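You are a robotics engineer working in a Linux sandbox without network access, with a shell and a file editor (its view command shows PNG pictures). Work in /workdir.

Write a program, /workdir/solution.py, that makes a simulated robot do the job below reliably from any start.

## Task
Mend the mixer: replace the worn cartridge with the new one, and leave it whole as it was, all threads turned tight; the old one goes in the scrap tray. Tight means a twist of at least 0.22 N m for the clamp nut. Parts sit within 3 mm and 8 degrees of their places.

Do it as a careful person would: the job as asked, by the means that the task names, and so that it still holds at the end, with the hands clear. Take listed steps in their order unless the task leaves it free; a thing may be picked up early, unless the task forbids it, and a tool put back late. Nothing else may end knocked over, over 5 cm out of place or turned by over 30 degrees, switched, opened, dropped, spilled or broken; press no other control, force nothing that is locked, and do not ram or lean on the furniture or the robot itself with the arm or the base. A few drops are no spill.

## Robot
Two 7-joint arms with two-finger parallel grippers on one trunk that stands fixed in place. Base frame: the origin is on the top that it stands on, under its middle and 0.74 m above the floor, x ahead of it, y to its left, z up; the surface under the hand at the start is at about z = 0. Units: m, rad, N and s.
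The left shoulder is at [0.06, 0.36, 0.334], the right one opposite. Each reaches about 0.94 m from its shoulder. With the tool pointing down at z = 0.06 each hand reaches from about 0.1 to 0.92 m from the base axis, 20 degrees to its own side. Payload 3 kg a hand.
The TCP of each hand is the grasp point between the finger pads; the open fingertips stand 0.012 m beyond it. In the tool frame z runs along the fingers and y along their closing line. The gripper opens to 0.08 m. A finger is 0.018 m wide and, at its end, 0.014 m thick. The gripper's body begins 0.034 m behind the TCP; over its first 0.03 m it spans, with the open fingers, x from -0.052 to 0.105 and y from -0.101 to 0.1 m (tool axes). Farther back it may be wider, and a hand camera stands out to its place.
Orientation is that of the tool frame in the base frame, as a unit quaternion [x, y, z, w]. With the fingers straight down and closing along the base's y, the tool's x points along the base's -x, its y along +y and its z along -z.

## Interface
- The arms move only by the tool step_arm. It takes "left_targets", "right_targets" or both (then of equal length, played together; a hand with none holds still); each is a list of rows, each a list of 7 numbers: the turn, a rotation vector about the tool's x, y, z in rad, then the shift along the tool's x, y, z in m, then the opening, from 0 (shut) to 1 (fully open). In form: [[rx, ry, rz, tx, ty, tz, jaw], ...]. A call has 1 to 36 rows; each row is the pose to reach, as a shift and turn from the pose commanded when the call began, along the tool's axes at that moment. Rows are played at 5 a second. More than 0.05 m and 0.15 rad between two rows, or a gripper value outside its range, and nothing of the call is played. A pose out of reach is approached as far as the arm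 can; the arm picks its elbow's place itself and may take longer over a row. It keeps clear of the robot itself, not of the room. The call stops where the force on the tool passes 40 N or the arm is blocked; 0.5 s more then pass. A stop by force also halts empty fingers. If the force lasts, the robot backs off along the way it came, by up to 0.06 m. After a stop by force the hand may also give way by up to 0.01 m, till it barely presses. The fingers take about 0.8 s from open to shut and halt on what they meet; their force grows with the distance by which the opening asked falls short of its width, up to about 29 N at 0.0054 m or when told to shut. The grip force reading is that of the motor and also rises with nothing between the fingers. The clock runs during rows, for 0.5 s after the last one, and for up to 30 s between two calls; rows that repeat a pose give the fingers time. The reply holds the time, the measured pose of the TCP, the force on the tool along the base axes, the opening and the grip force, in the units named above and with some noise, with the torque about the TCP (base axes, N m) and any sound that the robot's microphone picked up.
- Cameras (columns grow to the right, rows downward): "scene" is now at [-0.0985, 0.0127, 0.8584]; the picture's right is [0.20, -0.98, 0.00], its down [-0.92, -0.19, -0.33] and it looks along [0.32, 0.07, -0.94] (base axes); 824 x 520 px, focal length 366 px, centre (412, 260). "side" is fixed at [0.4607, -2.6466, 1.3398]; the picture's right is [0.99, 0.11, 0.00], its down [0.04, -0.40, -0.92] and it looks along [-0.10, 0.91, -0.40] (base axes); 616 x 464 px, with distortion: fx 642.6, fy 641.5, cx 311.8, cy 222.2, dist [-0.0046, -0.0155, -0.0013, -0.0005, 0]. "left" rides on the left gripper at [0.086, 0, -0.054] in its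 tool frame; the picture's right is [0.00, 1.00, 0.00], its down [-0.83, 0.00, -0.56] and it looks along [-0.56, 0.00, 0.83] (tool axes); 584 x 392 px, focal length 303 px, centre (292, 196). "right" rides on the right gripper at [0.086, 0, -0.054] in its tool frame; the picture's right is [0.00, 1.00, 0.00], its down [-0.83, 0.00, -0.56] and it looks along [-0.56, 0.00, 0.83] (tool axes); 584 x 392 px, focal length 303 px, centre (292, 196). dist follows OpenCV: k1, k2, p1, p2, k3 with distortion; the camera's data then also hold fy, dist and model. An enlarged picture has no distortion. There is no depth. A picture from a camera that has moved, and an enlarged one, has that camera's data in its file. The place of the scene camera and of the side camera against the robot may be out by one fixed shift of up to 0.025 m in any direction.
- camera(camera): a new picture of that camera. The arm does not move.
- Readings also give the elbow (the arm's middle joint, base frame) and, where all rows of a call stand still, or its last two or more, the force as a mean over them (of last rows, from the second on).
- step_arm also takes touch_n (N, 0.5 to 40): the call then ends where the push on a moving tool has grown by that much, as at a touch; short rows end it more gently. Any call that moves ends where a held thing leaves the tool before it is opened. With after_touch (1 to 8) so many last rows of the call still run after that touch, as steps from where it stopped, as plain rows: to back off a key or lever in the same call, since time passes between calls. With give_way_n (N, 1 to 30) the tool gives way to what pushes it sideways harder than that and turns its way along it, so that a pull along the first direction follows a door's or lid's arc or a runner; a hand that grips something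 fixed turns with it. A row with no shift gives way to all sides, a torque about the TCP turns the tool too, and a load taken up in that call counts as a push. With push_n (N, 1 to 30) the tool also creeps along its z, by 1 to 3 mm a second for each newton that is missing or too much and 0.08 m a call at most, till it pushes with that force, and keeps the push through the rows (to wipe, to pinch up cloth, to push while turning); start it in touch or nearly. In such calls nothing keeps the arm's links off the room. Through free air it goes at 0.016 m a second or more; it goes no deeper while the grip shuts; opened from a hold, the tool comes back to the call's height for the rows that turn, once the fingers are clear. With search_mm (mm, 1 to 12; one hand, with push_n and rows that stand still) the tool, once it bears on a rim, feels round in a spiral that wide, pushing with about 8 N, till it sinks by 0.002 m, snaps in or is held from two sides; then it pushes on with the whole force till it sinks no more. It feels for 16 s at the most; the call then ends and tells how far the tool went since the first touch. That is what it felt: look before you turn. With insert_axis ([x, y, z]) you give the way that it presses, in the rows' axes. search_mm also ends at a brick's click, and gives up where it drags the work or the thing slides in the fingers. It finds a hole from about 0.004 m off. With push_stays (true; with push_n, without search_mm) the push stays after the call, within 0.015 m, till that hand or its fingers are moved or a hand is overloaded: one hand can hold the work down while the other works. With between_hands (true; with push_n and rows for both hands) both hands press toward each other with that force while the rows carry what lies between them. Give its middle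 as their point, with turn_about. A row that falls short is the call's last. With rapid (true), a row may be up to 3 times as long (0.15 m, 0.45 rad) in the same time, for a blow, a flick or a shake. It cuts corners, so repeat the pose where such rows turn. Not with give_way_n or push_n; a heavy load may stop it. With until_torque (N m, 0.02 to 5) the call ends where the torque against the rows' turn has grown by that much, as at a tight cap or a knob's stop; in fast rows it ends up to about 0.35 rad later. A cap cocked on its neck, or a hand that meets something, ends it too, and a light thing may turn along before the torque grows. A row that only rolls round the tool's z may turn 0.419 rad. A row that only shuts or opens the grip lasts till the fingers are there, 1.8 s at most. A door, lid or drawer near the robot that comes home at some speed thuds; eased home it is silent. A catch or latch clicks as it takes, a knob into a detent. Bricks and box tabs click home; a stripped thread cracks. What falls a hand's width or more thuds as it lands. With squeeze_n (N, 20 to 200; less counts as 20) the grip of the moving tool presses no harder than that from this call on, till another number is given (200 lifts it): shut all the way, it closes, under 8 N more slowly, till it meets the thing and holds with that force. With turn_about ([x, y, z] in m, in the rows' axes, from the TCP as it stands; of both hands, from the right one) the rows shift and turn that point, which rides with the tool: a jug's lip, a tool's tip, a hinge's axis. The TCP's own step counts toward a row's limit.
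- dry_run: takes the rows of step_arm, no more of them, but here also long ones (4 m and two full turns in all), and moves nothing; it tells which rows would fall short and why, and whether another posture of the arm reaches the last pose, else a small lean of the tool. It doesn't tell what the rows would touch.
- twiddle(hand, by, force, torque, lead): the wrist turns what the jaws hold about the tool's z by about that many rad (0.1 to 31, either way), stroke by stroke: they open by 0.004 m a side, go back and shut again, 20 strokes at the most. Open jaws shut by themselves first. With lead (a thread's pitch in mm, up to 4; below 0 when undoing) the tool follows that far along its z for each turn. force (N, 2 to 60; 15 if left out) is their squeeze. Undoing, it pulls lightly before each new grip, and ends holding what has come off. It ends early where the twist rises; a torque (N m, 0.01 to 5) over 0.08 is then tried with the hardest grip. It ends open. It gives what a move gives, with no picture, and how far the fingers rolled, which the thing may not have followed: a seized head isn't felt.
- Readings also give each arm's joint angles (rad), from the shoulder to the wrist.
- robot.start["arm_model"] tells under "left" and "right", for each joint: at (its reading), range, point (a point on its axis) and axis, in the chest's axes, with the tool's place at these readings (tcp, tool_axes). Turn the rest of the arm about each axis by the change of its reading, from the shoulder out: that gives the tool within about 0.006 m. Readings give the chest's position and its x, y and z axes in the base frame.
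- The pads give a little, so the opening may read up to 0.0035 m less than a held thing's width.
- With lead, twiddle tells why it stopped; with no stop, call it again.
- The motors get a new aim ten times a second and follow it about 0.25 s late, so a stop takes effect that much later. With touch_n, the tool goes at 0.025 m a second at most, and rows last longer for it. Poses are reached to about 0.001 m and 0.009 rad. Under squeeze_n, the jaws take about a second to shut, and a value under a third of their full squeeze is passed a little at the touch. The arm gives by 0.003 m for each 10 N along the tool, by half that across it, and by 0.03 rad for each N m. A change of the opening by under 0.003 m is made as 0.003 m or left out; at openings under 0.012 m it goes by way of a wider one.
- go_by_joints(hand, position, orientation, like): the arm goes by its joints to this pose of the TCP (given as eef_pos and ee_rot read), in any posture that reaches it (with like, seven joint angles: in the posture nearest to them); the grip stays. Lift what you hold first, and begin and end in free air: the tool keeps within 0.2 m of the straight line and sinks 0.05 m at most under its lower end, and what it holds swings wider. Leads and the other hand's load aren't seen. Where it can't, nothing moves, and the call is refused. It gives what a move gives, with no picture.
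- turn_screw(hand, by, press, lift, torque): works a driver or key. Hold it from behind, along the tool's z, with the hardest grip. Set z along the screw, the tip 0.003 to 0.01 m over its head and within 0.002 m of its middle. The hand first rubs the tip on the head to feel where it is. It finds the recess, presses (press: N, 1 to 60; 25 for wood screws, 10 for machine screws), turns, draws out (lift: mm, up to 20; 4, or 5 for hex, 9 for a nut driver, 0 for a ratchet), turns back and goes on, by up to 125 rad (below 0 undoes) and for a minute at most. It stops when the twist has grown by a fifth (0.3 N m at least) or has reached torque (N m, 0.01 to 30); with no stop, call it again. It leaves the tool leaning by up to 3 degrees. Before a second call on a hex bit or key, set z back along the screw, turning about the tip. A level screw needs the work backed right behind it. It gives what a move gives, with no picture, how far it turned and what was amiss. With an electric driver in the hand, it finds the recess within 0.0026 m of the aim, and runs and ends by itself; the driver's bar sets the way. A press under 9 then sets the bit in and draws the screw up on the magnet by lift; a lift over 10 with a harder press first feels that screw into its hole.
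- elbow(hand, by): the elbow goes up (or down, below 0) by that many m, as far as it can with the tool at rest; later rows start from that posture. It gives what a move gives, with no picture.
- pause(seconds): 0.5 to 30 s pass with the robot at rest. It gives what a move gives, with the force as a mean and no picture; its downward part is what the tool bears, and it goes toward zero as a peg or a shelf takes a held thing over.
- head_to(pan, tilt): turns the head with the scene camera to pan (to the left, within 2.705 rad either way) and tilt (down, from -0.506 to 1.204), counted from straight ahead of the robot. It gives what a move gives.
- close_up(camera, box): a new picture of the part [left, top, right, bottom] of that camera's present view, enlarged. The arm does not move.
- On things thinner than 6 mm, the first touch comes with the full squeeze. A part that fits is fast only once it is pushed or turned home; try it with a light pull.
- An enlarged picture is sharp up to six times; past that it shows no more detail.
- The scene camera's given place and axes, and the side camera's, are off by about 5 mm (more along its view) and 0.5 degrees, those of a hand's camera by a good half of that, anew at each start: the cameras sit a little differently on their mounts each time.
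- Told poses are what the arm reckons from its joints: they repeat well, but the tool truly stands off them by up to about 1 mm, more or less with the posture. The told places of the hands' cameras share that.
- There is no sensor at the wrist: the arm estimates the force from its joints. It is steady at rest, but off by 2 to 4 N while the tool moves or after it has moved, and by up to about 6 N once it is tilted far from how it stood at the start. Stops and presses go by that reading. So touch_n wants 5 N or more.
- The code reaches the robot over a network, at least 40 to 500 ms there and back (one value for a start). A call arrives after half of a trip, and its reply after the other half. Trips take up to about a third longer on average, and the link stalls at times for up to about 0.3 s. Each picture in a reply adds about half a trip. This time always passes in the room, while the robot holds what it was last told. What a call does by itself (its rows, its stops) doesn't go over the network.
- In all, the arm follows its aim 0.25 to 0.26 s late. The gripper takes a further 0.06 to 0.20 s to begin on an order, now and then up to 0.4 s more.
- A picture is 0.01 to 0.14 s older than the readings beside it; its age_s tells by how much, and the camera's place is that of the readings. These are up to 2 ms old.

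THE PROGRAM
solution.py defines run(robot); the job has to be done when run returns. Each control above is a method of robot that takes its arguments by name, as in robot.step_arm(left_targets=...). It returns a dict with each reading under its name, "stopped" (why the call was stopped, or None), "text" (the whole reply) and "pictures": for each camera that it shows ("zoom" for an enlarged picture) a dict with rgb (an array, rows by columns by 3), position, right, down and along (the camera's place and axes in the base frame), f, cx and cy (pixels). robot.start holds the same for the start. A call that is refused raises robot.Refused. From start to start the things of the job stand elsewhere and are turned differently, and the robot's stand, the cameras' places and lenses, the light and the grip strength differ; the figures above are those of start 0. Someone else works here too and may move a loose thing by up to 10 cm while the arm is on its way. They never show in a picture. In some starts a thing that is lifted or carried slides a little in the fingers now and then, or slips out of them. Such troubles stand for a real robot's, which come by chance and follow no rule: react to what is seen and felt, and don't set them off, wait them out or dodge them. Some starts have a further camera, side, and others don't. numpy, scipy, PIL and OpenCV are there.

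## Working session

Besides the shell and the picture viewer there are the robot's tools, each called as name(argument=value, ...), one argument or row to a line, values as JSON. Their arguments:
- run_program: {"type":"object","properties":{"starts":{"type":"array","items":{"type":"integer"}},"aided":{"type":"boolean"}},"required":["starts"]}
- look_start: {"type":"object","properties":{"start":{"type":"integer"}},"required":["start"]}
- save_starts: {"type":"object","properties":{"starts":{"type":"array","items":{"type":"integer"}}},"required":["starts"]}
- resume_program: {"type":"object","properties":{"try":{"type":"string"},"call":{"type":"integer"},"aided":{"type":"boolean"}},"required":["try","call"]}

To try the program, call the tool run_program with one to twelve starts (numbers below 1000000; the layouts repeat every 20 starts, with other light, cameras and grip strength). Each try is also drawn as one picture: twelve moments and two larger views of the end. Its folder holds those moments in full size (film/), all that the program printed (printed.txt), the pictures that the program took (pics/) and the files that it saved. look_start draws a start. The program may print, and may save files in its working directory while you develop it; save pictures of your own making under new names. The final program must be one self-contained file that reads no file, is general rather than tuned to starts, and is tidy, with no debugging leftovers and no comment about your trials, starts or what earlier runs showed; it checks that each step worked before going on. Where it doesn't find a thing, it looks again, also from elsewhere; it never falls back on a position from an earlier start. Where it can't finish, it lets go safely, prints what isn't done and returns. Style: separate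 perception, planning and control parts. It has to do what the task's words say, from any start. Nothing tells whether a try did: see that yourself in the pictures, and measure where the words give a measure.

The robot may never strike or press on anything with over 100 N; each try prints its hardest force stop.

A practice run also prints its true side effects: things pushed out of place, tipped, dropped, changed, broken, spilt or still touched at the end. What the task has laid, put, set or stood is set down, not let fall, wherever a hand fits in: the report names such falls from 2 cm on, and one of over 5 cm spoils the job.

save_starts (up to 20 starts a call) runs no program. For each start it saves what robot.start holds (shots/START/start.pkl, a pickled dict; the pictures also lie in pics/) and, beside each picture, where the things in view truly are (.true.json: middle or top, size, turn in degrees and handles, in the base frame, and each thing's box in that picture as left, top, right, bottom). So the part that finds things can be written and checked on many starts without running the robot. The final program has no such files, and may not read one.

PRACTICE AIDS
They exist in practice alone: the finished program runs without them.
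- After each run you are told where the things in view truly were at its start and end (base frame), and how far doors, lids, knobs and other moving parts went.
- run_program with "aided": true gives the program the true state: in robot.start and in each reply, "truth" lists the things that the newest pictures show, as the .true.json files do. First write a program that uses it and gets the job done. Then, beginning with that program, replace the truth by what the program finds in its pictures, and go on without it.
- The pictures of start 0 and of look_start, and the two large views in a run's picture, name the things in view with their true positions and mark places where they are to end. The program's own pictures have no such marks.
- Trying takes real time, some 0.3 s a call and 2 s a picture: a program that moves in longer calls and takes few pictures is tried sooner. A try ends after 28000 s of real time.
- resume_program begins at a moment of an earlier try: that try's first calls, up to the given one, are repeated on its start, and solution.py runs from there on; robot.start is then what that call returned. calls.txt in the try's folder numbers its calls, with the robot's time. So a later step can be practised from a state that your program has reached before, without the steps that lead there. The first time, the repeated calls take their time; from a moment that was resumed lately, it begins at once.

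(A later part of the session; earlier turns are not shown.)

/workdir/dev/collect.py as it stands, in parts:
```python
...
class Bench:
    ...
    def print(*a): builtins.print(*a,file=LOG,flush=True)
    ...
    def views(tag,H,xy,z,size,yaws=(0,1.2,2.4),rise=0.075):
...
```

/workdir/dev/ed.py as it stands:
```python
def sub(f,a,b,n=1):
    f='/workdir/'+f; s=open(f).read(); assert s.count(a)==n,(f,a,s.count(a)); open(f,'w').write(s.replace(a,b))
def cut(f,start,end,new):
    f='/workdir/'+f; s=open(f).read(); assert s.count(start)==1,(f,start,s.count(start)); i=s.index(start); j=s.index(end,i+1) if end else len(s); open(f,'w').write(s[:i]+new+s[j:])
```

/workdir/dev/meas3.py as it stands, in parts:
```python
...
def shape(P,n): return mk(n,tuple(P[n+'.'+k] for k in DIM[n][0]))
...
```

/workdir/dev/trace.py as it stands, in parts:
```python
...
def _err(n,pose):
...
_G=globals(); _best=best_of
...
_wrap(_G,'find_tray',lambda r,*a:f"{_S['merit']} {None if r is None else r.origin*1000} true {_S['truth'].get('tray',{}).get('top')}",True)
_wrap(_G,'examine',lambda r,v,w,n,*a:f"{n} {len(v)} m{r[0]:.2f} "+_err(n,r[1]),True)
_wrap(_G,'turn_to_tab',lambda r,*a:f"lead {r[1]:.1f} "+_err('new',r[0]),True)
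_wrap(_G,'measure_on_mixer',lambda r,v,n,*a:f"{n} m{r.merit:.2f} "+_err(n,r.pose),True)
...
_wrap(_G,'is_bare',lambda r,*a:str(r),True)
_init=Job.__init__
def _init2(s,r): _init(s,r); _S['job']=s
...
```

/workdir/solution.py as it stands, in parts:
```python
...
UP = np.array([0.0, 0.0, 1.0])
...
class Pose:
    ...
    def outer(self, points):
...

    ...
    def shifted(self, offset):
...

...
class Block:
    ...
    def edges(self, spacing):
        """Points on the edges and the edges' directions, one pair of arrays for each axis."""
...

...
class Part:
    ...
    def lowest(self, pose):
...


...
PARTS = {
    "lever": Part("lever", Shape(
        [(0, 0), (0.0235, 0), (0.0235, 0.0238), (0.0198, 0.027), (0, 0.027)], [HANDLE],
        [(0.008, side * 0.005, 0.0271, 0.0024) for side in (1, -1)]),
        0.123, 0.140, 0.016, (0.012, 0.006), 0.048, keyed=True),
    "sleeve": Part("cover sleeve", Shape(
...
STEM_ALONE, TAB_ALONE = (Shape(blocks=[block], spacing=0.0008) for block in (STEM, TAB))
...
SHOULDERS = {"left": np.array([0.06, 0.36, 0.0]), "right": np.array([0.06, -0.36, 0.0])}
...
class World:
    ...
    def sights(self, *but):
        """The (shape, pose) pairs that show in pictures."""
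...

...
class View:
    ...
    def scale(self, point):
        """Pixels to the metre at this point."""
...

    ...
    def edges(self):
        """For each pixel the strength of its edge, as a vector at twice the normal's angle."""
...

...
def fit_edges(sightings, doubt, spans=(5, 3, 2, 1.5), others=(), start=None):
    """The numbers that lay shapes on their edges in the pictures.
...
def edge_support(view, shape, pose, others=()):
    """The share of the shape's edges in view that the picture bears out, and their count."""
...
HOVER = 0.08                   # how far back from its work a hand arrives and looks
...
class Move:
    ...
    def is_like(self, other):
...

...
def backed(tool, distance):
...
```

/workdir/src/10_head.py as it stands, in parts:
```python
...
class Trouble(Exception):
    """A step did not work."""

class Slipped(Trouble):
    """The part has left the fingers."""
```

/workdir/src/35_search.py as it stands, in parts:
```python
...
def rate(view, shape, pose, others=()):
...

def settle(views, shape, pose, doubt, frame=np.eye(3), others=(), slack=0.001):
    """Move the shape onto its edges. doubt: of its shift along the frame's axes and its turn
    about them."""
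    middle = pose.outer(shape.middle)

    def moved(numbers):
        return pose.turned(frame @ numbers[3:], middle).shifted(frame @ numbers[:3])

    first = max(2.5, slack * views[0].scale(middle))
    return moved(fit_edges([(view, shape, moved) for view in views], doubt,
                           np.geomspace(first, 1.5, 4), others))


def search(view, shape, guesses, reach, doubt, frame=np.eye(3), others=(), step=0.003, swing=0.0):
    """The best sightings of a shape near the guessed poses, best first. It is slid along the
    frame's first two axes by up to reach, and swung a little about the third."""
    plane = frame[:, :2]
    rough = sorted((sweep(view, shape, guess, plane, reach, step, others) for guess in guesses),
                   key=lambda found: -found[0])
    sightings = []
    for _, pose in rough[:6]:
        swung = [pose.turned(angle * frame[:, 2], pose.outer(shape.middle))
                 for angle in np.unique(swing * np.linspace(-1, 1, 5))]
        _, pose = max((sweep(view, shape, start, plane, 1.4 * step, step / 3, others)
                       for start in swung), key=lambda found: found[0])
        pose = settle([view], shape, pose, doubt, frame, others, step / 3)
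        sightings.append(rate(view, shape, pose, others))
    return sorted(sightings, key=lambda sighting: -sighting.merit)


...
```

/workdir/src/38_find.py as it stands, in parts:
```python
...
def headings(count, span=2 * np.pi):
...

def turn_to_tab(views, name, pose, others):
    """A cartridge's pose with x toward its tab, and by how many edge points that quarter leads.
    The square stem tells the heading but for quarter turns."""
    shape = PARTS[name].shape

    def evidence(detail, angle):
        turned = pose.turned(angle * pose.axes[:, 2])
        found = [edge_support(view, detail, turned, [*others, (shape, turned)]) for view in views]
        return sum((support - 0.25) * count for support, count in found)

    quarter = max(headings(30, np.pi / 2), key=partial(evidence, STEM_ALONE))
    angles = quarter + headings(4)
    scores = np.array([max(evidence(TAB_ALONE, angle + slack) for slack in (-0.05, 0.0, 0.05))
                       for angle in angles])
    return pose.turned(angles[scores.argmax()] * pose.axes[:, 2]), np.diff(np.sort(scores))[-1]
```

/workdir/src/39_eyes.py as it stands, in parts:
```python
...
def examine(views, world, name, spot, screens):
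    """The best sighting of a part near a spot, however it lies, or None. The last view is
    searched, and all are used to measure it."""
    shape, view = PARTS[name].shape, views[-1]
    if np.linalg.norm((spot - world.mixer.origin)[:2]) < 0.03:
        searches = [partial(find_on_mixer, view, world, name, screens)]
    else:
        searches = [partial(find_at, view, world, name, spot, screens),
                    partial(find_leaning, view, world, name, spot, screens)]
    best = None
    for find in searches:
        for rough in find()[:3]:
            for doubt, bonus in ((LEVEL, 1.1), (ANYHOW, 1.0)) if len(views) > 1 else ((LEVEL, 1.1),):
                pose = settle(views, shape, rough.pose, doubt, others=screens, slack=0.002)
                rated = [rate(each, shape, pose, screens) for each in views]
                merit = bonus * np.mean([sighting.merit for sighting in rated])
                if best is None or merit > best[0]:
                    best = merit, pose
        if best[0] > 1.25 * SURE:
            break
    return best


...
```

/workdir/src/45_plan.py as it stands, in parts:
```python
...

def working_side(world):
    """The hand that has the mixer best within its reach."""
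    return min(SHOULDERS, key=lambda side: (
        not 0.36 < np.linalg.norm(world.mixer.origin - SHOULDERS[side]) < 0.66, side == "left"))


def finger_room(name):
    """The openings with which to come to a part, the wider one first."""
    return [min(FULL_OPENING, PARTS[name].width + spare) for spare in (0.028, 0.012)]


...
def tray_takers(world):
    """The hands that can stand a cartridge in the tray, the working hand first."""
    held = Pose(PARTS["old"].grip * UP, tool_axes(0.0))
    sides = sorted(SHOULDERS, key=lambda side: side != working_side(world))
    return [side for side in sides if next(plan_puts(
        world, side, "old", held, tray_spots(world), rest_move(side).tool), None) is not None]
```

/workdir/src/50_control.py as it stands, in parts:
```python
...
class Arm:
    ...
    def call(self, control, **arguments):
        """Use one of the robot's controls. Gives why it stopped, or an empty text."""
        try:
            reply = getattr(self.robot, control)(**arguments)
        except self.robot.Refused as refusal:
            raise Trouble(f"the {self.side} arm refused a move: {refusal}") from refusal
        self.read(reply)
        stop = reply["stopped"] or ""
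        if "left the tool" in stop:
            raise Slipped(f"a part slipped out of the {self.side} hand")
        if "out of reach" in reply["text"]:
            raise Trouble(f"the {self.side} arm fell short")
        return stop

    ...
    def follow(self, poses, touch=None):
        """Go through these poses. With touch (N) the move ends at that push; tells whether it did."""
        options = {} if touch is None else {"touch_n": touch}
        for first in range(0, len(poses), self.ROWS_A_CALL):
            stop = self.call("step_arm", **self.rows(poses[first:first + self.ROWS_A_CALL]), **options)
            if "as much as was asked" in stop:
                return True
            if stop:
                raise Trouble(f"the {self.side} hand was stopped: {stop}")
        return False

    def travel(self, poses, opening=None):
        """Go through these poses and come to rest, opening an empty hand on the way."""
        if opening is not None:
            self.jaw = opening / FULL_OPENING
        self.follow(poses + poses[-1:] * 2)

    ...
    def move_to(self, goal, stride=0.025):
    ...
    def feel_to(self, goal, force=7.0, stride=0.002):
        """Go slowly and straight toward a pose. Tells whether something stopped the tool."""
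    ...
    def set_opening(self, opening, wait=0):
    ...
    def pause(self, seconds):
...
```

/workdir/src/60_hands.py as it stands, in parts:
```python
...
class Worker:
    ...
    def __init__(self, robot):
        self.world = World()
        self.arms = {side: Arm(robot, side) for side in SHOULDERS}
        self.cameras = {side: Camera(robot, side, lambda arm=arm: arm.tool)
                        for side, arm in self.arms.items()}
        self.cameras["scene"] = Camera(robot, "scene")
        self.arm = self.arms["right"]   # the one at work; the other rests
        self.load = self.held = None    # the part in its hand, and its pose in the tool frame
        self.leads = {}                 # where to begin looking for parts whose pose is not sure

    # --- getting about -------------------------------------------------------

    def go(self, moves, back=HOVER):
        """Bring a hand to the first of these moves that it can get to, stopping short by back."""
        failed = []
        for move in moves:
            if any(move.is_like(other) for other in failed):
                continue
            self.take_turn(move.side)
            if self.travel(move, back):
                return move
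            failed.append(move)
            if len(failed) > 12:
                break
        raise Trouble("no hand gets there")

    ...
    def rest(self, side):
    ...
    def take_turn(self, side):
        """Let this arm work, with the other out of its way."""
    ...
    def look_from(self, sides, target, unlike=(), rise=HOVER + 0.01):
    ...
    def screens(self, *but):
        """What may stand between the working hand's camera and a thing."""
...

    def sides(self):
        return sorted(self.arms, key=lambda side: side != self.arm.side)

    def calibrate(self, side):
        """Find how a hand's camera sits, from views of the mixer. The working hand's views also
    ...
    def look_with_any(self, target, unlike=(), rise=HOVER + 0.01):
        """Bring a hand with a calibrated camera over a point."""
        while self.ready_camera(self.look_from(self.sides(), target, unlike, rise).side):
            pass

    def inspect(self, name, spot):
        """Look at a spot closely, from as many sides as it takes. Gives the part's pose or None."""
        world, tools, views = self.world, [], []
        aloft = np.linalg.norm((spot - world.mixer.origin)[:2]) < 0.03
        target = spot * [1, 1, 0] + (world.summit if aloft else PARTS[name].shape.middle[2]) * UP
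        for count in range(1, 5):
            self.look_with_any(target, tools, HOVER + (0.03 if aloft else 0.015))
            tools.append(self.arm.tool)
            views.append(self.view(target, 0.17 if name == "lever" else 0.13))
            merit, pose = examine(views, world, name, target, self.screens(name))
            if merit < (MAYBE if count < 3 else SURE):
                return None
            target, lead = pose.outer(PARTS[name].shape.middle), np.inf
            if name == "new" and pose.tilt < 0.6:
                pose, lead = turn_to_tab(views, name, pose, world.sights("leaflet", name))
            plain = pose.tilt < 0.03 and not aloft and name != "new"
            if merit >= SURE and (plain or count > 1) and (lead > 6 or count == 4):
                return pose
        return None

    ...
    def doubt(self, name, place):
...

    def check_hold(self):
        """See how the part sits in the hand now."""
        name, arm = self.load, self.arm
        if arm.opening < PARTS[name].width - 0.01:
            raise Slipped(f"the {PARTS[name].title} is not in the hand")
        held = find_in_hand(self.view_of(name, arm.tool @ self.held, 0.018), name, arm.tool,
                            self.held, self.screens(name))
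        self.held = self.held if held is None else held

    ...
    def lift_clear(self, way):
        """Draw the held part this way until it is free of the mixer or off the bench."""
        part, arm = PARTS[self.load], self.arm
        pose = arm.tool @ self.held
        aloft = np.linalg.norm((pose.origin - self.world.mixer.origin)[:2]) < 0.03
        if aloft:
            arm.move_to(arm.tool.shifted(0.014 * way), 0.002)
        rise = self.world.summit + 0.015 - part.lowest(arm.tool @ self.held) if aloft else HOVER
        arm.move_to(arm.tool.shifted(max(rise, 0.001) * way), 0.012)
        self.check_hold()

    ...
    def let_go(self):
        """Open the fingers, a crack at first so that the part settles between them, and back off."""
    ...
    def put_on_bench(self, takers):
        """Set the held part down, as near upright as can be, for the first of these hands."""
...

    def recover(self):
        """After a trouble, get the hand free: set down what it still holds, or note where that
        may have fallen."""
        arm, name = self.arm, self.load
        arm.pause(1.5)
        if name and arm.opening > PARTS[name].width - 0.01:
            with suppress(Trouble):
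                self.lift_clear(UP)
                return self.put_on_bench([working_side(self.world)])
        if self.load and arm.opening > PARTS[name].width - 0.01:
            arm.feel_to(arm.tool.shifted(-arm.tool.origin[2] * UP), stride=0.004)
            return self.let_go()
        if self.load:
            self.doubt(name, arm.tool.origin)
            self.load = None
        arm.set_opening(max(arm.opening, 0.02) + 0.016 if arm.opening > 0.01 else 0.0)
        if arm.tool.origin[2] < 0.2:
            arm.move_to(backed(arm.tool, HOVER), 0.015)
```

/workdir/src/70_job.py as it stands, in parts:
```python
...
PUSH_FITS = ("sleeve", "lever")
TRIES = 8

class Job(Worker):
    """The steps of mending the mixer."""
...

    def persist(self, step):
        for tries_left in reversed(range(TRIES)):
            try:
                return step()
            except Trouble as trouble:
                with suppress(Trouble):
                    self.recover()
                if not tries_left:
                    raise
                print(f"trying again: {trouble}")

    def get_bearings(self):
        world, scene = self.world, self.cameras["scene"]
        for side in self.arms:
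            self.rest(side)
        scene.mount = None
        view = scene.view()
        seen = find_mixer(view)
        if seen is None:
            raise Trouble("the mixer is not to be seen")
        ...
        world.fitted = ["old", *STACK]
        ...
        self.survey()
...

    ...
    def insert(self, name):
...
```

```bash
cd /workdir; python3 - <<'P'
import sys; sys.path.insert(0,'dev')
from ed import *
f='src/35_search.py'
cut(f,'def settle(','def search(','''def settle(view, shape, pose, doubt, frame=np.eye(3), others=(), slack=0.001):
    """Move the shape onto its edges. doubt: of its shift along the frame's axes and its turn
    about them."""
    middle = pose.outer(shape.middle)

    def moved(numbers):
        return pose.turned(frame @ numbers[3:], middle).shifted(frame @ numbers[:3])

    spans = np.geomspace(max(2.5, slack * view.scale(middle)), 1.5, 4)
    return moved(fit_edges([(view, shape, moved)], doubt, spans, others))


def reconcile(views, shape, pose, doubt, others):
    """The shape's pose as each of several views has it. They agree on its turn, but on its place
    only as well as the arm knows where it held the camera."""
    middle = pose.outer(shape.middle)

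    def moved(index, numbers):
        shift = numbers[:3] + numbers[6:].reshape(-1, 3)[index]
        return pose.turned(numbers[3:6], middle).shifted(shift)

    spans = np.geomspace(max(2.5, 0.003 * views[-1].scale(middle)), 1.5, 6)
    numbers = fit_edges([(view, shape, partial(moved, index)) for index, view in enumerate(views)],
                        [*doubt, *[0.0007, 0.0007, 0.0003] * len(views)], spans, others)
    return [moved(index, numbers) for index in range(len(views))]


''')
sub(f,'settle([view], shape','settle(view, shape')
f='src/38_find.py'
cut(f,'def turn_to_tab(',None,'''def turn_to_tab(views, poses, others):
    """The turn of the new cartridge's poses in these views that brings x to its tab, and by how
    many edge points that quarter leads. The square stem tells the heading but for quarter turns."""
    def evidence(detail, angle):
        turned = [pose.turned(angle * pose.axes[:, 2]) for pose in poses]
        found = [edge_support(view, detail, pose, [*others, (PARTS["new"].shape, pose)])
                 for view, pose in zip(views, turned)]
        return sum((support - 0.25) * count for support, count in found)

    angles = max(headings(30, np.pi / 2), key=partial(evidence, STEM_ALONE)) + headings(4)
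    scores = np.array([max(evidence(TAB_ALONE, angle + slack) for slack in (-0.05, 0.0, 0.05))
                       for angle in angles])
    return angles[scores.argmax()], np.diff(np.sort(scores))[-1]
''')
f='src/39_eyes.py'
sub(f,'''    """The best sighting of a part near a spot, however it lies, or None. The last view is
    searched, and all are used to measure it."""''','''    """The merit of the best sighting of a part near a spot, however it lies, and its pose in each
    view. The last view is searched, and all are used to measure it."""''')
sub(f,'''                pose = settle(views, shape, rough.pose, doubt, others=screens, slack=0.002)
                rated = [rate(each, shape, pose, screens) for each in views]
                merit = bonus * np.mean([sighting.merit for sighting in rated])
                if best is None or merit > best[0]:
                    best = merit, pose
''','''                poses = reconcile(views, shape, rough.pose, doubt, screens)
                merit = bonus * np.mean([rate(each, shape, pose, screens).merit
                                         for each, pose in zip(views, poses)])
                if best is None or merit > best[0]:
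                    best = merit, poses
''')
f='src/60_hands.py'
sub(f,'''            merit, pose = examine(views, world, name, target, self.screens(name))
''','''            merit, poses = examine(views, world, name, target, self.screens(name))
''')
sub(f,'''            target, lead = pose.outer(PARTS[name].shape.middle), np.inf
            if name == "new" and pose.tilt < 0.6:
                pose, lead = turn_to_tab(views, name, pose, world.sights("leaflet", name))
''','''            pose = replace(poses[-1], origin=np.mean([pose.origin for pose in poses], 0))
            target, lead = pose.outer(PARTS[name].shape.middle), np.inf
            if name == "new" and pose.tilt < 0.6:
                angle, lead = turn_to_tab(views, poses, world.sights("leaflet", name))
                pose = pose.turned(angle * pose.axes[:, 2])
''')
sub(f,'''        self.leads = {}                 # where to begin looking for parts whose pose is not sure
''','''        self.leads = {}                 # where to begin looking for parts whose pose is not sure
        self.barred = []                # moves on the way to which an arm was stopped
''')
cut(f,'''        failed = []
        for move in moves:''','    def travel(','''        failed = list(self.barred)
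        for move in moves:
            if len(failed) > 40:
                break
            if not any(move.is_like(other) for other in failed):
                self.take_turn(move.side)
                try:
                    if self.travel(move, back):
                        return move
                except Stopped:
                    self.barred.append(move)
                    raise
                failed.append(move)
        self.barred.clear()
        raise Trouble("no hand gets there")

''')
sub(f,'''    def sides(self):
        return sorted(self.arms, key=lambda side: side != self.arm.side)

''','')
sub(f,'self.look_from(self.sides(), target','self.look_from(ranked_sides(self.world), target')
sub(f,'''        rise = self.world.summit + 0.015 - part.lowest(arm.tool @ self.held) if aloft else HOVER
''','''        rise = (self.world.summit + 0.015 if aloft else HOVER) - part.lowest(arm.tool @ self.held)
''')
sub(f,'''        if arm.opening < PARTS[name].width - 0.01:
            raise Slipped(f"the''','''        if not self.is_holding():
            raise Slipped(f"the''')
sub(f,'''    def check_hold(self):''','''    def is_holding(self):
        return self.load is not None and self.arm.opening > PARTS[self.load].width - 0.01

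    def check_hold(self):''')
cut(f,'    def recover(self):',None,'''    def recover(self):
        """After a trouble, get the hand free: set down what it still holds, or note where that
        may have fallen."""
        arm = self.arm
        arm.pause(1.5)
        if self.is_holding():
            self.lift_clear(UP)
            return self.put_on_bench([working_side(self.world)])
        if self.load:
            self.doubt(self.load, arm.tool.origin)
            self.load = None
        arm.set_opening(max(arm.opening, 0.02) + 0.016 if arm.opening > 0.01 else 0.0)
        if arm.tool.origin[2] < 0.15:
            arm.move_to(backed(arm.tool, HOVER), 0.015)

    def give_up(self):
        """Set down whatever is still held, right where the hand is, and get the hand clear."""
        arm = self.arm
        with suppress(Trouble):
            if self.is_holding():
                arm.feel_to(arm.tool.shifted(-arm.tool.origin[2] * UP), stride=0.004)
                self.let_go()
        with suppress(Trouble):
            self.rest(arm.side)
''')
f='src/45_plan.py'
cut(f,'def working_side(','def finger_room(','''def ranked_sides(world):
    """The hands, first the one that has the mixer best within its reach."""
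    return sorted(SHOULDERS, key=lambda side: (
        not 0.36 < np.linalg.norm(world.mixer.origin - SHOULDERS[side]) < 0.66, side == "left"))


def working_side(world):
    return ranked_sides(world)[0]


''')
sub(f,'''    sides = sorted(SHOULDERS, key=lambda side: side != working_side(world))
    return [side for side in sides if''','''    return [side for side in ranked_sides(world) if''')
sub('src/10_head.py','''class Slipped(''','''class Stopped(Trouble):
    """An arm met something, or fell short of where it was to go."""


class Slipped(''')
sub('src/50_control.py','raise Trouble(f"the {self.side} arm fell short")','raise Stopped(f"the {self.side} arm fell short")')
sub('src/50_control.py','raise Trouble(f"the {self.side} hand was stopped: {stop}")','raise Stopped(f"the {self.side} hand was stopped: {stop}")')
f='src/70_job.py'
cut(f,'    def persist(','    def get_bearings','''    def persist(self, step):
        """Do a step; after a trouble, free the hand and take the step up from where things stand."""
        for attempt in range(1, TRIES + 1):
            try:
                if attempt > 1:
                    self.recover()
                return step()
            except Trouble as trouble:
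                if attempt == TRIES:
                    raise
                print(f"trying again: {trouble}")

''')
sub(f,'''            with suppress(Trouble):
                job.rest(job.arm.side)
''','''            with suppress(Trouble):
                job.recover()
            job.give_up()
''')
sub(f,'TRIES = 8','TRIES = 10')
f='dev/trace.py'
sub(f,'''f"{n} {len(v)} m{r[0]:.2f} "+_err(n,r[1])''','''f"{n} {len(v)} m{r[0]:.2f} "+_err(n,r[1][-1])''')
sub(f,'''lambda r,*a:f"lead {r[1]:.1f} "+_err('new',r[0])''','''lambda r,v,p,*a:f"lead {r[1]:.1f} "+_err('new',p[-1].turned(r[0]*p[-1].axes[:,2]))''')
sub(f,'''_init=Job.__init__''','''import pickle as _pk
_REC=[]
def _plain(x):
    if isinstance(x,View): return ('View',x.told.origin,x.centre,x.focal,_plain(x.camera),_plain(x.told))
    if isinstance(x,Pose): return ('Pose',x.origin,x.axes)
    if isinstance(x,World): return ('World',{k:_plain(v) for k,v in vars(x).items() if k not in('bench','bare')})
    if isinstance(x,Shape): return ('Shape',next((k for k,v in _G.items() if v is x),None) or next((k for k,v in PARTS.items() if v.shape is x),None) or 2*float(x.blocks[0].pose.origin[1]-x.blocks[0].half[1]))
    if isinstance(x,dict): return {k:_plain(v) for k,v in x.items()}
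    if isinstance(x,(list,tuple)): return [_plain(v) for v in x]
    return x
def _record(name):
    f=_G[name]
    def g(*a):
        _REC.append(dict(fn=name,n=_S['n'],args=_plain(a),truth=dict(_S['truth']))); return f(*a)
    _G[name]=g
for _n in 'find_in_hand find_again examine measure_on_mixer find_anywhere fit_mount plan_grasps'.split(): _record(_n)
_init=Job.__init__''')
sub(f,'''    builtins.print('cpu\'''','''    _pk.dump(_REC,open('rec.pkl','wb')); builtins.print('cpu\'''')
P
grep -n "to_fit" src/60_hands.py; ./build.sh dev/trace.py; python3 -m pyflakes solution.py 2>/dev/null | head; python3 -c "import solution" && rm -f log.txt
```

```text
242:    def pick_up(self, name, takers, to_fit=False):
247:            move = self.go(plan_grasps(world, name, takers, to_fit))
2211 solution.py
```

run_program(
  starts=[1,7,8,9,10,11,13,15,17,18,19,2],
  aided=true,
)

```text
start 1: the program ran to its end; ended at 2061 s after 868 calls; force stops 0; side effects: none; picture: runs/022_start1/film.png
truly, at the start (base frame, m): new cartridge middle [0.174, -0.03, 0.036], turned -22.0 degrees; cover sleeve middle [0.182, 0.1, 0.104], turned -90.0 degrees; mixer lever middle [0.152, 0.1, 0.139], turned -90.0 degrees; scrap tray top [0.101, -0.131, 0.004], turned -89.0 degrees; mixer leaflet middle [0.406, 0.104, 0.133], turned -101.0 degrees
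truly, at the end (base frame, m): new cartridge middle [0.174, -0.03, 0.036], turned -22.0 degrees; pressure ring middle [0.4, -0.201, 0.005], turned -65.0 degrees; clamp nut middle [0.279, 0.32, 0.011], turned 107.0 degrees; cover sleeve middle [0.24, -0.02, 0.016], turned -170.0 degrees; mixer lever middle [0.23, 0.238, 0.016], turned -85.0 degrees; worn cartridge middle [0.218, -0.081, 0.036], turned -94.0 degrees; scrap tray top [0.101, -0.131, 0.004], turned -89.0 degrees
trying again: the worn cartridge does not stay where it was seen
trying again: the worn cartridge does not stay where it was seen
trying again: the worn cartridge does not stay where it was seen
trying again: the worn cartridge does not stay where it was seen
trying again: the worn cartridge does not stay where it was seen
trying again: the worn cartridge does not stay where it was seen
trying again: the worn cartridge does not stay where it was seen
trying again: the worn cartridge does not stay where it was seen
trying again: the worn cartridge does not stay where it was seen
Stopped: the worn cartridge does not stay where it was seen. Not done: put the worn cartridge in the scrap tray; fit the new cartridge; fit the pressure ring; fit the clamp nut; fit the cover sleeve; fit the lever; see that the worn cartridge is in the tray, and clear the hands
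cpu 129 calls 868

start 7: the program ran to its end; ended at 195 s after 107 calls; force stops 14, the hardest at 49 N; side effects: none; picture: runs/022_start7/film.png
truly, at the start (base frame, m): new cartridge middle [0.217, 0.182, 0.036], turned -145.0 degrees; cover sleeve middle [0.182, 0.0, 0.104], turned -90.0 degrees; mixer lever middle [0.152, 0.0, 0.139], turned -90.0 degrees; scrap tray top [0.159, -0.24, 0.004], turned -98.0 degrees; mixer leaflet middle [0.505, 0.009, 0.133], turned -84.0 degrees
truly, at the end (base frame, m): new cartridge middle [0.217, 0.182, 0.036], turned -145.0 degrees; pressure ring middle [0.182, 0.0, 0.105], turned -89.0 degrees; clamp nut middle [0.182, 0.0, 0.103], turned 11.0 degrees; cover sleeve middle [0.32, 0.079, 0.016], turned -85.0 degrees; mixer lever middle [0.289, -0.023, 0.016], turned -85.0 degrees; worn cartridge middle [0.181, 0.0, 0.104], turned -90.0 degrees; scrap tray top [0.159, -0.24, 0.004], turned -98.0 degrees
trying again: the right hand was stopped: stopped in row 8 (right hand): the force on the tool passed its limit at 42 N (the readings are from after the stop); the commanded pose is now the measured one
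trying again: the right hand was stopped: stopped in row 8 (right hand): the force on the tool passed its limit at 44 N (the readings are from after the stop); the commanded pose is now the measured one
trying again: the right hand was stopped: stopped in row 8 (right hand): the force on the tool passed its limit at 44 N (the readings are from after the stop); the commanded pose is now the measured one
trying again: the right hand was stopped: stopped in row 8 (right hand): the force on the tool passed its limit at 44 N (the readings are from after the stop); the commanded pose is now the measured one
trying again: the right hand was stopped: stopped in row 8 (right hand): the force on the tool passed its limit at 45 N (the readings are from after the stop); the commanded pose is now the measured one
trying again: the right hand was stopped: stopped in row 8 (right hand): the force on the tool passed its limit at 45 N (the readings are from after the stop); the commanded pose is now the measured one
trying again: the right hand was stopped: stopped in row 8 (right hand): the force on the tool passed its limit at 45 N (the readings are from after the stop); the commanded pose is now the measured one
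trying again: the right hand was stopped: stopped in row 8 (right hand): the force on the tool passed its limit at 45 N (the readings are from after the stop); the commanded pose is now the measured one
trying again: the right hand was stopped: stopped in row 8 (right hand): the force on the tool passed its limit at 44 N (the readings are from after the stop); the commanded pose is now the measured one
Stopped: the right hand was stopped: stopped in row 8 (right hand): the force on the tool passed its limit at 45 N (the readings are from after the stop); the commanded pose is now the measured one. Not done: take off the clamp nut; take off the pressure ring; put the worn cartridge in the scrap tray; fit the new cartridge; fit the pressure ring; fit the clamp nut; fit the cover sleeve; fit the lever; see that the worn cartridge is in the tray, and clear the hands
cpu 9 calls 107

start 8: the program ran to its end; ended at 797 s after 303 calls; force stops 1, the hardest at 40 N; side effects: none; picture: runs/022_start8/film.png
truly, at the start (base frame, m): new cartridge middle [0.276, 0.157, 0.036], turned -58.0 degrees; cover sleeve middle [0.282, 0.0, 0.104], turned -90.0 degrees; mixer lever middle [0.252, 0.0, 0.139], turned -90.0 degrees; scrap tray top [0.166, -0.141, 0.004], turned -120.0 degrees; mixer leaflet middle [0.509, -0.03, 0.133], turned -110.0 degrees
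truly, at the end (base frame, m): cover sleeve middle [0.282, 0.0, 0.104], turned -58.0 degrees; mixer lever middle [0.252, 0.0, 0.139], turned -91.0 degrees; worn cartridge middle [0.166, -0.137, 0.04], turned -175.0 degrees; scrap tray top [0.166, -0.141, 0.004], turned -120.0 degrees
The mixer is whole again, and the worn cartridge is in the scrap tray.
cpu 39 calls 303

start 9: the program ran to its end; ended at 823 s after 299 calls; force stops 0; side effects: none; picture: runs/022_start9/film.png
truly, at the start (base frame, m): new cartridge middle [0.157, 0.158, 0.036], turned 123.0 degrees; cover sleeve middle [0.282, 0.0, 0.104], turned -90.0 degrees; mixer lever middle [0.252, 0.0, 0.139], turned -90.0 degrees; scrap tray top [0.239, -0.231, 0.004], turned -124.0 degrees; mixer leaflet middle [0.495, 0.104, 0.133], turned -93.0 degrees
truly, at the end (base frame, m): cover sleeve middle [0.282, 0.0, 0.104], turned -50.0 degrees; mixer lever middle [0.252, 0.0, 0.139], turned -90.0 degrees; worn cartridge middle [0.24, -0.231, 0.04], turned 176.0 degrees; scrap tray top [0.239, -0.231, 0.004], turned -124.0 degrees
The mixer is whole again, and the worn cartridge is in the scrap tray.
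cpu 29 calls 299

start 10: the program ran to its end; ended at 703 s after 300 calls; force stops 0; side effects: none; picture: runs/022_start10/film.png
truly, at the start (base frame, m): new cartridge middle [0.406, 0.185, 0.036], turned 123.0 degrees; cover sleeve middle [0.282, 0.15, 0.104], turned -90.0 degrees; mixer lever middle [0.252, 0.15, 0.139], turned -90.0 degrees; scrap tray top [0.35, -0.005, 0.004], turned -55.0 degrees; mixer leaflet middle [0.565, 0.142, 0.133], turned -86.0 degrees; scrap tray middle [0.35, -0.005, 0.014], turned -55.0 degrees
truly, at the end (base frame, m): new cartridge middle [0.28, 0.15, 0.104], turned -90.0 degrees; cover sleeve middle [0.282, 0.15, 0.104], turned -80.0 degrees; mixer lever middle [0.252, 0.15, 0.139], turned -89.0 degrees; worn cartridge middle [0.348, -0.008, 0.04], turned -85.0 degrees; scrap tray top [0.35, -0.005, 0.004], turned -55.0 degrees
trying again: the cover sleeve does not snap home
The mixer is whole again, and the worn cartridge is in the scrap tray.
cpu 30 calls 300

start 11: the program ran to its end; ended at 616 s after 268 calls; force stops 0; side effects: none; picture: runs/022_start11/film.png
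truly, at the start (base frame, m): new cartridge middle [0.291, 0.263, 0.036], turned 100.0 degrees; cover sleeve middle [0.282, 0.1, 0.104], turned -90.0 degrees; mixer lever middle [0.252, 0.1, 0.139], turned -90.0 degrees; scrap tray top [0.238, -0.115, 0.004], turned -123.0 degrees; mixer leaflet middle [0.52, 0.173, 0.133], turned -100.0 degrees; scrap tray middle [0.238, -0.115, 0.014], turned -123.0 degrees
truly, at the end (base frame, m): new cartridge middle [0.28, 0.1, 0.104], turned -89.0 degrees; cover sleeve middle [0.282, 0.1, 0.104], turned -129.0 degrees; mixer lever middle [0.252, 0.1, 0.139], turned -90.0 degrees; worn cartridge middle [0.238, -0.118, 0.04], turned -85.0 degrees; scrap tray top [0.238, -0.115, 0.004], turned -123.0 degrees; mixer leaflet middle [0.52, 0.173, 0.133], turned -100.0 degrees
The mixer is whole again, and the worn cartridge is in the scrap tray.
cpu 26 calls 268

start 13: the program ran to its end; ended at 1296 s after 624 calls; force stops 0; side effects: none; picture: runs/022_start13/film.png
truly, at the start (base frame, m): new cartridge middle [0.333, 0.294, 0.036], turned 132.0 degrees; cover sleeve middle [0.282, 0.15, 0.104], turned -90.0 degrees; mixer lever middle [0.252, 0.15, 0.139], turned -90.0 degrees; scrap tray top [0.337, -0.115, 0.004], turned -117.0 degrees; mixer leaflet middle [0.554, 0.221, 0.133], turned -101.0 degrees; scrap tray middle [0.337, -0.115, 0.014], turned -117.0 degrees
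truly, at the end (base frame, m): new cartridge middle [0.28, 0.15, 0.104], turned -91.0 degrees; pressure ring middle [0.399, 0.201, 0.005], turned -165.0 degrees; clamp nut middle [0.359, 0.019, 0.011], turned -64.0 degrees; cover sleeve middle [0.099, 0.138, 0.016], turned -70.0 degrees; mixer lever middle [0.208, -0.003, 0.016], turned -85.0 degrees; worn cartridge middle [0.335, -0.119, 0.04], turned -100.0 degrees; scrap tray top [0.337, -0.115, 0.004], turned -117.0 degrees; mixer leaflet middle [0.554, 0.221, 0.133], turned -101.0 degrees
trying again: the new cartridge is not on its seat
trying again: the new cartridge is not on its seat
trying again: the new cartridge is not on its seat
trying again: the new cartridge is not on its seat
trying again: the new cartridge is not on its seat
trying again: the new cartridge is nowhere to be seen
trying again: the new cartridge is nowhere to be seen
trying again: the new cartridge is nowhere to be seen
trying again: the new cartridge is nowhere to be seen
Stopped: the new cartridge is nowhere to be seen. Not done: fit the new cartridge; fit the pressure ring; fit the clamp nut; fit the cover sleeve; fit the lever; see that the worn cartridge is in the tray, and clear the hands
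cpu 182 calls 624

start 15: the program ran to its end; ended at 1031 s after 459 calls; force stops 0; side effects: none; picture: runs/022_start15/film.png
truly, at the start (base frame, m): new cartridge middle [0.312, 0.018, 0.036], turned -175.0 degrees; cover sleeve middle [0.232, 0.15, 0.104], turned -90.0 degrees; mixer lever middle [0.202, 0.15, 0.139], turned -90.0 degrees; scrap tray top [0.128, -0.104, 0.004], turned -72.0 degrees; mixer leaflet middle [0.579, 0.202, 0.133], turned -94.0 degrees
truly, at the end (base frame, m): new cartridge middle [0.23, 0.15, 0.104], turned -90.0 degrees; cover sleeve middle [0.232, 0.15, 0.104], turned -80.0 degrees; mixer lever middle [0.202, 0.15, 0.139], turned -90.0 degrees; worn cartridge middle [0.135, -0.082, 0.04], turned 53.0 degrees; scrap tray top [0.128, -0.104, 0.004], turned -72.0 degrees; mixer leaflet middle [0.579, 0.202, 0.133], turned -94.0 degrees
trying again: a part slipped out of the right hand
trying again: the clamp nut is nowhere to be seen
trying again: the clamp nut is nowhere to be seen
The mixer is whole again, and the worn cartridge is in the scrap tray.
cpu 134 calls 459

start 17: the program ran to its end; ended at 691 s after 322 calls; force stops 0; side effects: none; picture: runs/022_start17/film.png
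truly, at the start (base frame, m): new cartridge middle [0.348, 0.272, 0.036], turned 10.0 degrees; cover sleeve middle [0.282, 0.15, 0.104], turned -90.0 degrees; mixer lever middle [0.252, 0.15, 0.139], turned -90.0 degrees; scrap tray top [0.218, -0.137, 0.004], turned -66.0 degrees; mixer leaflet middle [0.511, 0.029, 0.133], turned -82.0 degrees; scrap tray middle [0.218, -0.137, 0.014], turned -66.0 degrees
truly, at the end (base frame, m): new cartridge middle [0.281, 0.15, 0.104], turned -94.0 degrees; cover sleeve middle [0.282, 0.15, 0.104], turned -70.0 degrees; mixer lever middle [0.252, 0.151, 0.139], turned -91.0 degrees; worn cartridge middle [0.222, -0.113, 0.04], turned 30.0 degrees; scrap tray top [0.218, -0.137, 0.004], turned -66.0 degrees
trying again: the pressure ring is not on its seat
trying again: the fingers did not close on the clamp nut
The mixer is whole again, and the worn cartridge is in the scrap tray.
cpu 37 calls 322

start 18: the program ran to its end; ended at 670 s after 295 calls; force stops 0; side effects: none; picture: runs/022_start18/film.png
truly, at the start (base frame, m): new cartridge middle [0.107, 0.105, 0.036], turned 60.0 degrees; cover sleeve middle [0.282, 0.1, 0.104], turned -90.0 degrees; mixer lever middle [0.252, 0.1, 0.139], turned -90.0 degrees; scrap tray top [0.28, -0.114, 0.004], turned -110.0 degrees; mixer leaflet middle [0.52, 0.159, 0.133], turned -78.0 degrees; scrap tray middle [0.28, -0.114, 0.014], turned -110.0 degrees
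truly, at the end (base frame, m): cover sleeve middle [0.282, 0.1, 0.104], turned -87.0 degrees; mixer lever middle [0.252, 0.1, 0.139], turned -90.0 degrees; worn cartridge middle [0.278, -0.117, 0.04], turned -99.0 degrees; scrap tray top [0.28, -0.114, 0.004], turned -110.0 degrees; mixer leaflet middle [0.52, 0.159, 0.133], turned -78.0 degrees
trying again: a part slipped out of the right hand
The mixer is whole again, and the worn cartridge is in the scrap tray.
cpu 50 calls 295

start 19: the program ran to its end; ended at 696 s after 299 calls; force stops 1, the hardest at 40 N; side effects: none; picture: runs/022_start19/film.png
truly, at the start (base frame, m): new cartridge middle [0.156, -0.129, 0.036], turned -11.0 degrees; cover sleeve middle [0.282, 0.0, 0.104], turned -90.0 degrees; mixer lever middle [0.252, 0.0, 0.139], turned -90.0 degrees; scrap tray top [0.336, -0.218, 0.004], turned -77.0 degrees; mixer leaflet middle [0.559, 0.023, 0.133], turned -77.0 degrees; scrap tray middle [0.336, -0.218, 0.014], turned -77.0 degrees
truly, at the end (base frame, m): new cartridge middle [0.281, 0.0, 0.104], turned -93.0 degrees; cover sleeve middle [0.282, 0.0, 0.104], turned -86.0 degrees; mixer lever middle [0.252, 0.0, 0.14], turned -89.0 degrees; worn cartridge middle [0.334, -0.22, 0.04], turned -90.0 degrees; scrap tray top [0.336, -0.218, 0.004], turned -77.0 degrees
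The mixer is whole again, and the worn cartridge is in the scrap tray.
cpu 31 calls 299

start 2: the program ran to its end; ended at 651 s after 272 calls; force stops 0; side effects: none; picture: runs/022_start2/film.png
truly, at the start (base frame, m): new cartridge middle [0.385, 0.057, 0.036], turned 131.0 degrees; cover sleeve middle [0.282, 0.1, 0.104], turned -90.0 degrees; mixer lever middle [0.252, 0.1, 0.139], turned -90.0 degrees; scrap tray top [0.156, -0.042, 0.004], turned -124.0 degrees; mixer leaflet middle [0.589, 0.048, 0.133], turned -88.0 degrees
truly, at the end (base frame, m): new cartridge middle [0.28, 0.1, 0.104], turned -89.0 degrees; cover sleeve middle [0.282, 0.1, 0.104], turned -87.0 degrees; mixer lever middle [0.252, 0.1, 0.139], turned -90.0 degrees; worn cartridge middle [0.153, -0.044, 0.04], turned -100.0 degrees; scrap tray top [0.156, -0.042, 0.004], turned -124.0 degrees
The mixer is whole again, and the worn cartridge is in the scrap tray.
cpu 31 calls 272
```

```bash
cd /workdir
W=200 ./lg 022_start7 | sed -n '18,50p'; W=200 ./lg 022_start1 | awk '$1>=125 && $1<215' | grep -v is_bare | head -50
```

```text
 36 62.9 = check_hold lever [-0.9 0.1 16.9] lean -0.0 o 0.0473 at[320.1 -20.7 81.3] tilt 0 ERR[ 0.4 0.7 -0.7] dh -0.2 (true tilt 0)
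 38 69.5 . step_arm {'touch_n': 7.0} TOUCH [318.2 -20. 16.2] [0.4, -0.6, -0.1] 
 41 72.8 = find_again lever m0.50(0.50,1.00,1.00) at[318.1 -20. -0.1] tilt 0 ERR[-0.6 0.4 -0.1] dh -0.7 (true tilt 0)
 41 72.8 > set_aside sleeve
 43 75.8 = go right [181.8 0.5 106. ] twist,pitch,roll [31. -0. 0.]
 49 85.7 . step_arm heard: pop [181.8 1. 119.7] [-0.1, -0.8, -1.4] 
 51 87.7 = find_in_hand m0.50(0.50,1.00,0.84)
 51 87.7 = check_hold sleeve [ 0.1 0.2 18.1] lean 0.1 o 0.0546 at[181.4 1. 153. ] tilt 0 ERR[ 0.4 1. -1. ] (true tilt 0)
 51 87.7 > put_on_bench
 53 91.2 = go right [320.1 80. 18.3] twist,pitch,roll [14. -0. 0.]
 54 91.2 = is_bare True
 55 91.2 = find_in_hand m0.50(0.50,1.00,0.84)
 55 91.2 = check_hold sleeve [ 0.4 0.3 18.4] lean -0.0 o 0.0546 at[318.9 80.5 79.9] tilt 1 ERR[-0.1 0.5 -0.1] (true tilt 1)
 57 97.8 . step_arm {'touch_n': 7.0} TOUCH [320.7 80.6 17.9] [1.2, -1.0, 1.7] 
 60 101.0 = find_again sleeve m0.51(0.51,1.00,1.00) at[319.7 79.4 0.3] tilt 0 ERR[-0.3 0.4 0.3] (true tilt 0)
 60 101.0 > set_aside nut
 62 104.0 = go right [181.8 0.5 106.5] twist,pitch,roll [21. -0. -0.]
 67 115.1 . twiddle the force on the tool passed its limit at 45 N (the readings are from after the stop); the commanded pose is n fingers rolled: -0.716 [182. 0.9 106.3] [-1.9, -4.3, 6.7] [0.148, 0.0
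 68 119.2 . twiddle the force on the tool passed its limit at 48 N (the readings are from after the stop); the commanded pose is n fingers rolled: -0.541 [181.1 1.2 106. ] [1.4, 0.3, -1.7] [0.066, 0.0
 69 122.2 . twiddle the force on the tool passed its limit at 49 N (the readings are from after the stop); the commanded pose is n fingers rolled: -0.017 [181.2 1.1 107.7] [-3.5, -10.8, 23.9] [0.024, 
 70 123.8 > unwind
 72 129.7 . go_by_joints [180.6 0. 330.6] [0.5, -1.4, 0.1] [1.253, -0.518, -0.005, 2.588, 0.0, 1.072, 0.005]
 72 129.7 > pick_up nut
 74 132.9 = go right [181.8 0.5 110.5] twist,pitch,roll [-19. -0. 0.]
 75 132.9 = find_again nut m0.40(0.40,1.00,0.78) at[181.5 -1.2 95.9] tilt 0 ERR[-0.5 -1.2 3.9] (true tilt 0)
 81 142.7 . step_arm stopped in row 8 (right hand): the force on the tool passed its limit at 42 N (the readings are from after the [181.9 -0.8 110.7] [-1.0, 2.0, -0.8] 
 81 142.7 !! pick_up the right hand was stopped: stopped in row 8 (right hand): the force on the tool passed its limit at 42 N (the readings are from after the stop); the commanded pose is now the mea
 81 142.7 > recover
 83 146.8 . step_arm stopped in row 8 (right hand): the force on the tool passed its limit at 44 N (the readings are from after the [181.9 -0.8 110.7] [-1.4, 1.5, -1.0] 
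 83 146.8 !! recover the right hand was stopped: stopped in row 8 (right hand): the force on the tool passed its limit at 44 N (the readings are from after the stop); the commanded pose is now the mea
 83 146.8 > recover
 85 150.9 . step_arm stopped in row 8 (right hand): the force on the tool passed its limit at 44 N (the readings are from after the [181.9 -0.8 110.7] [-1.7, 1.3, -1.1] 
 85 150.9 !! recover the right hand was stopped: stopped in row 8 (right hand): the force on the tool passed its limit at 44 N (the readings are from after the stop); the commanded pose is now the mea
 127 333.8 = find_in_hand m0.49(0.50,0.75,0.87)
 127 333.8 = check_hold old [-0.5 -0.5 49.1] lean -1.2 o 0.023 at[183.2 100.6 115.2] tilt 1 ERR[0.7 0.6 0.2] (true tilt 0)
 127 333.8 > put_on_bench
 129 337.0 = go right [220.2 -79.4 49.3] twist,pitch,roll [15. 1. 0.]
 131 337.0 = find_in_hand m0.43(0.47,0.68,0.86)
 131 337.0 = check_hold old [-1.1 -0.4 48.7] lean -1.5 o 0.023 at[222.1 -78.8 80. ] tilt 1 ERR[1.6 0.4 0. ] (true tilt 1)
 133 343.4 . step_arm {'touch_n': 7.0} TOUCH [220.6 -79.2 49. ] [-1.6, 1.2, 0.8] 
 136 346.8 = find_again old m0.61(0.61,0.81,1.00) at[220.1 -80.6 0.1] tilt 0 ERR[0.6 0.5 0.1] (true tilt 0)
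 136 346.8 > survey
 140 354.1 = find_tray m0.52(0.52,0.93,1.00) [ 103.5 -131.6 -0. ] true [0.101, -0.131, 0.004]
 140 354.1 > pick_up old
 143 364.7 = go left [219.8 -80.8 49.1] twist,pitch,roll [-64. 0. 0.]
 145 367.8 = go left [218.1 65. 240. ] twist,pitch,roll [-73. -0. 0.]
 149 374.3 = go left [182.7 50.3 240. ] twist,pitch,roll [68. -0. 0.]
 150 374.3 = calibrate [ 0.1 0.8 10.2] [ 1.1 0.1 -6.9] mixer [182.7 100.3 0. ] 179.7 at[182.7 100.3 88. ] tilt 0 ERR[-57.3 120.3 88. ] (true tilt 0)
 153 381.6 = go left [219.8 -80.8 49.1] twist,pitch,roll [-64. 0. 0.]
 154 381.6 = find_again old m0.32(0.51,0.43,1.00) None
 154 381.6 > inspect old [218.3 -80.7 35.3]
 160 397.5 = go right [218.3 -80.7 130.2] twist,pitch,roll [38. -0. -0.]
 161 397.5 = examine old 1 m0.72 at[220.3 -80.8 0.4] tilt 1 ERR[0.8 0.3 0.4] (true tilt 0)
 161 397.5 = inspect at[220.3 -80.8 0.4] tilt 1 ERR[0.8 0.3 0.4] (true tilt 0)
 167 414.8 = go left [219.8 -80.9 49.4] twist,pitch,roll [-64. 1. 0.]
 168 414.8 = find_again old m0.29(0.47,0.42,1.00) None
 168 414.8 > inspect old [221.5 -81. 35.7]
 174 430.7 = go right [221.5 -81. 130.2] twist,pitch,roll [37. -0. -0.]
 175 430.7 = examine old 1 m0.70 at[220.4 -80.7 0.3] tilt 1 ERR[1. 0.4 0.3] (true tilt 0)
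 175 430.7 = inspect at[220.4 -80.7 0.3] tilt 1 ERR[1. 0.4 0.3] (true tilt 0)
 181 447.9 = go left [220. -80.8 49.3] twist,pitch,roll [-63. 0. 0.]
 182 447.9 = find_again old m0.31(0.49,0.44,1.00) None
 182 447.9 > inspect old [221.7 -80.9 35.6]
 188 463.8 = go right [221.7 -80.9 130.2] twist,pitch,roll [37. -0. -0.]
 189 463.8 = examine old 1 m0.70 at[220.3 -80.7 0.3] tilt 1 ERR[0.8 0.4 0.3] (true tilt 0)
 189 463.8 = inspect at[220.3 -80.7 0.3] tilt 1 ERR[0.8 0.4 0.3] (true tilt 0)
 195 480.9 = go left [219.9 -80.9 49.3] twist,pitch,roll [-64. 1. 0.]
 196 480.9 = find_again old m0.32(0.51,0.45,1.00) None
 196 480.9 !! pick_up the worn cartridge does not stay where it was seen
 196 480.9 > recover
 199 486.5 > scrap
 199 486.5 > survey
 203 494.4 = find_tray m0.52(0.52,0.94,1.00) [ 103.1 -131.4 0. ] true [0.101, -0.131, 0.004]
 203 494.4 > pick_up old
 203 494.4 > inspect old [221.6 -80.9 35.6]
 206 502.9 = go right [221.6 -80.9 130.2] twist,pitch,roll [37. -0. -0.]
 207 502.9 = examine old 1 m0.69 at[220.4 -80.9 0.3] tilt 1 ERR[0.9 0.2 0.3] (true tilt 0)
 207 502.9 = inspect at[220.4 -80.9 0.3] tilt 1 ERR[0.9 0.2 0.3] (true tilt 0)
 213 520.2 = go left [219.9 -81.1 49.3] twist,pitch,roll [-63. 1. 0.]
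 214 520.2 = find_again old m0.32(0.51,0.44,1.00) None
 214 520.2 > inspect old [221.6 -81.1 35.5]
```

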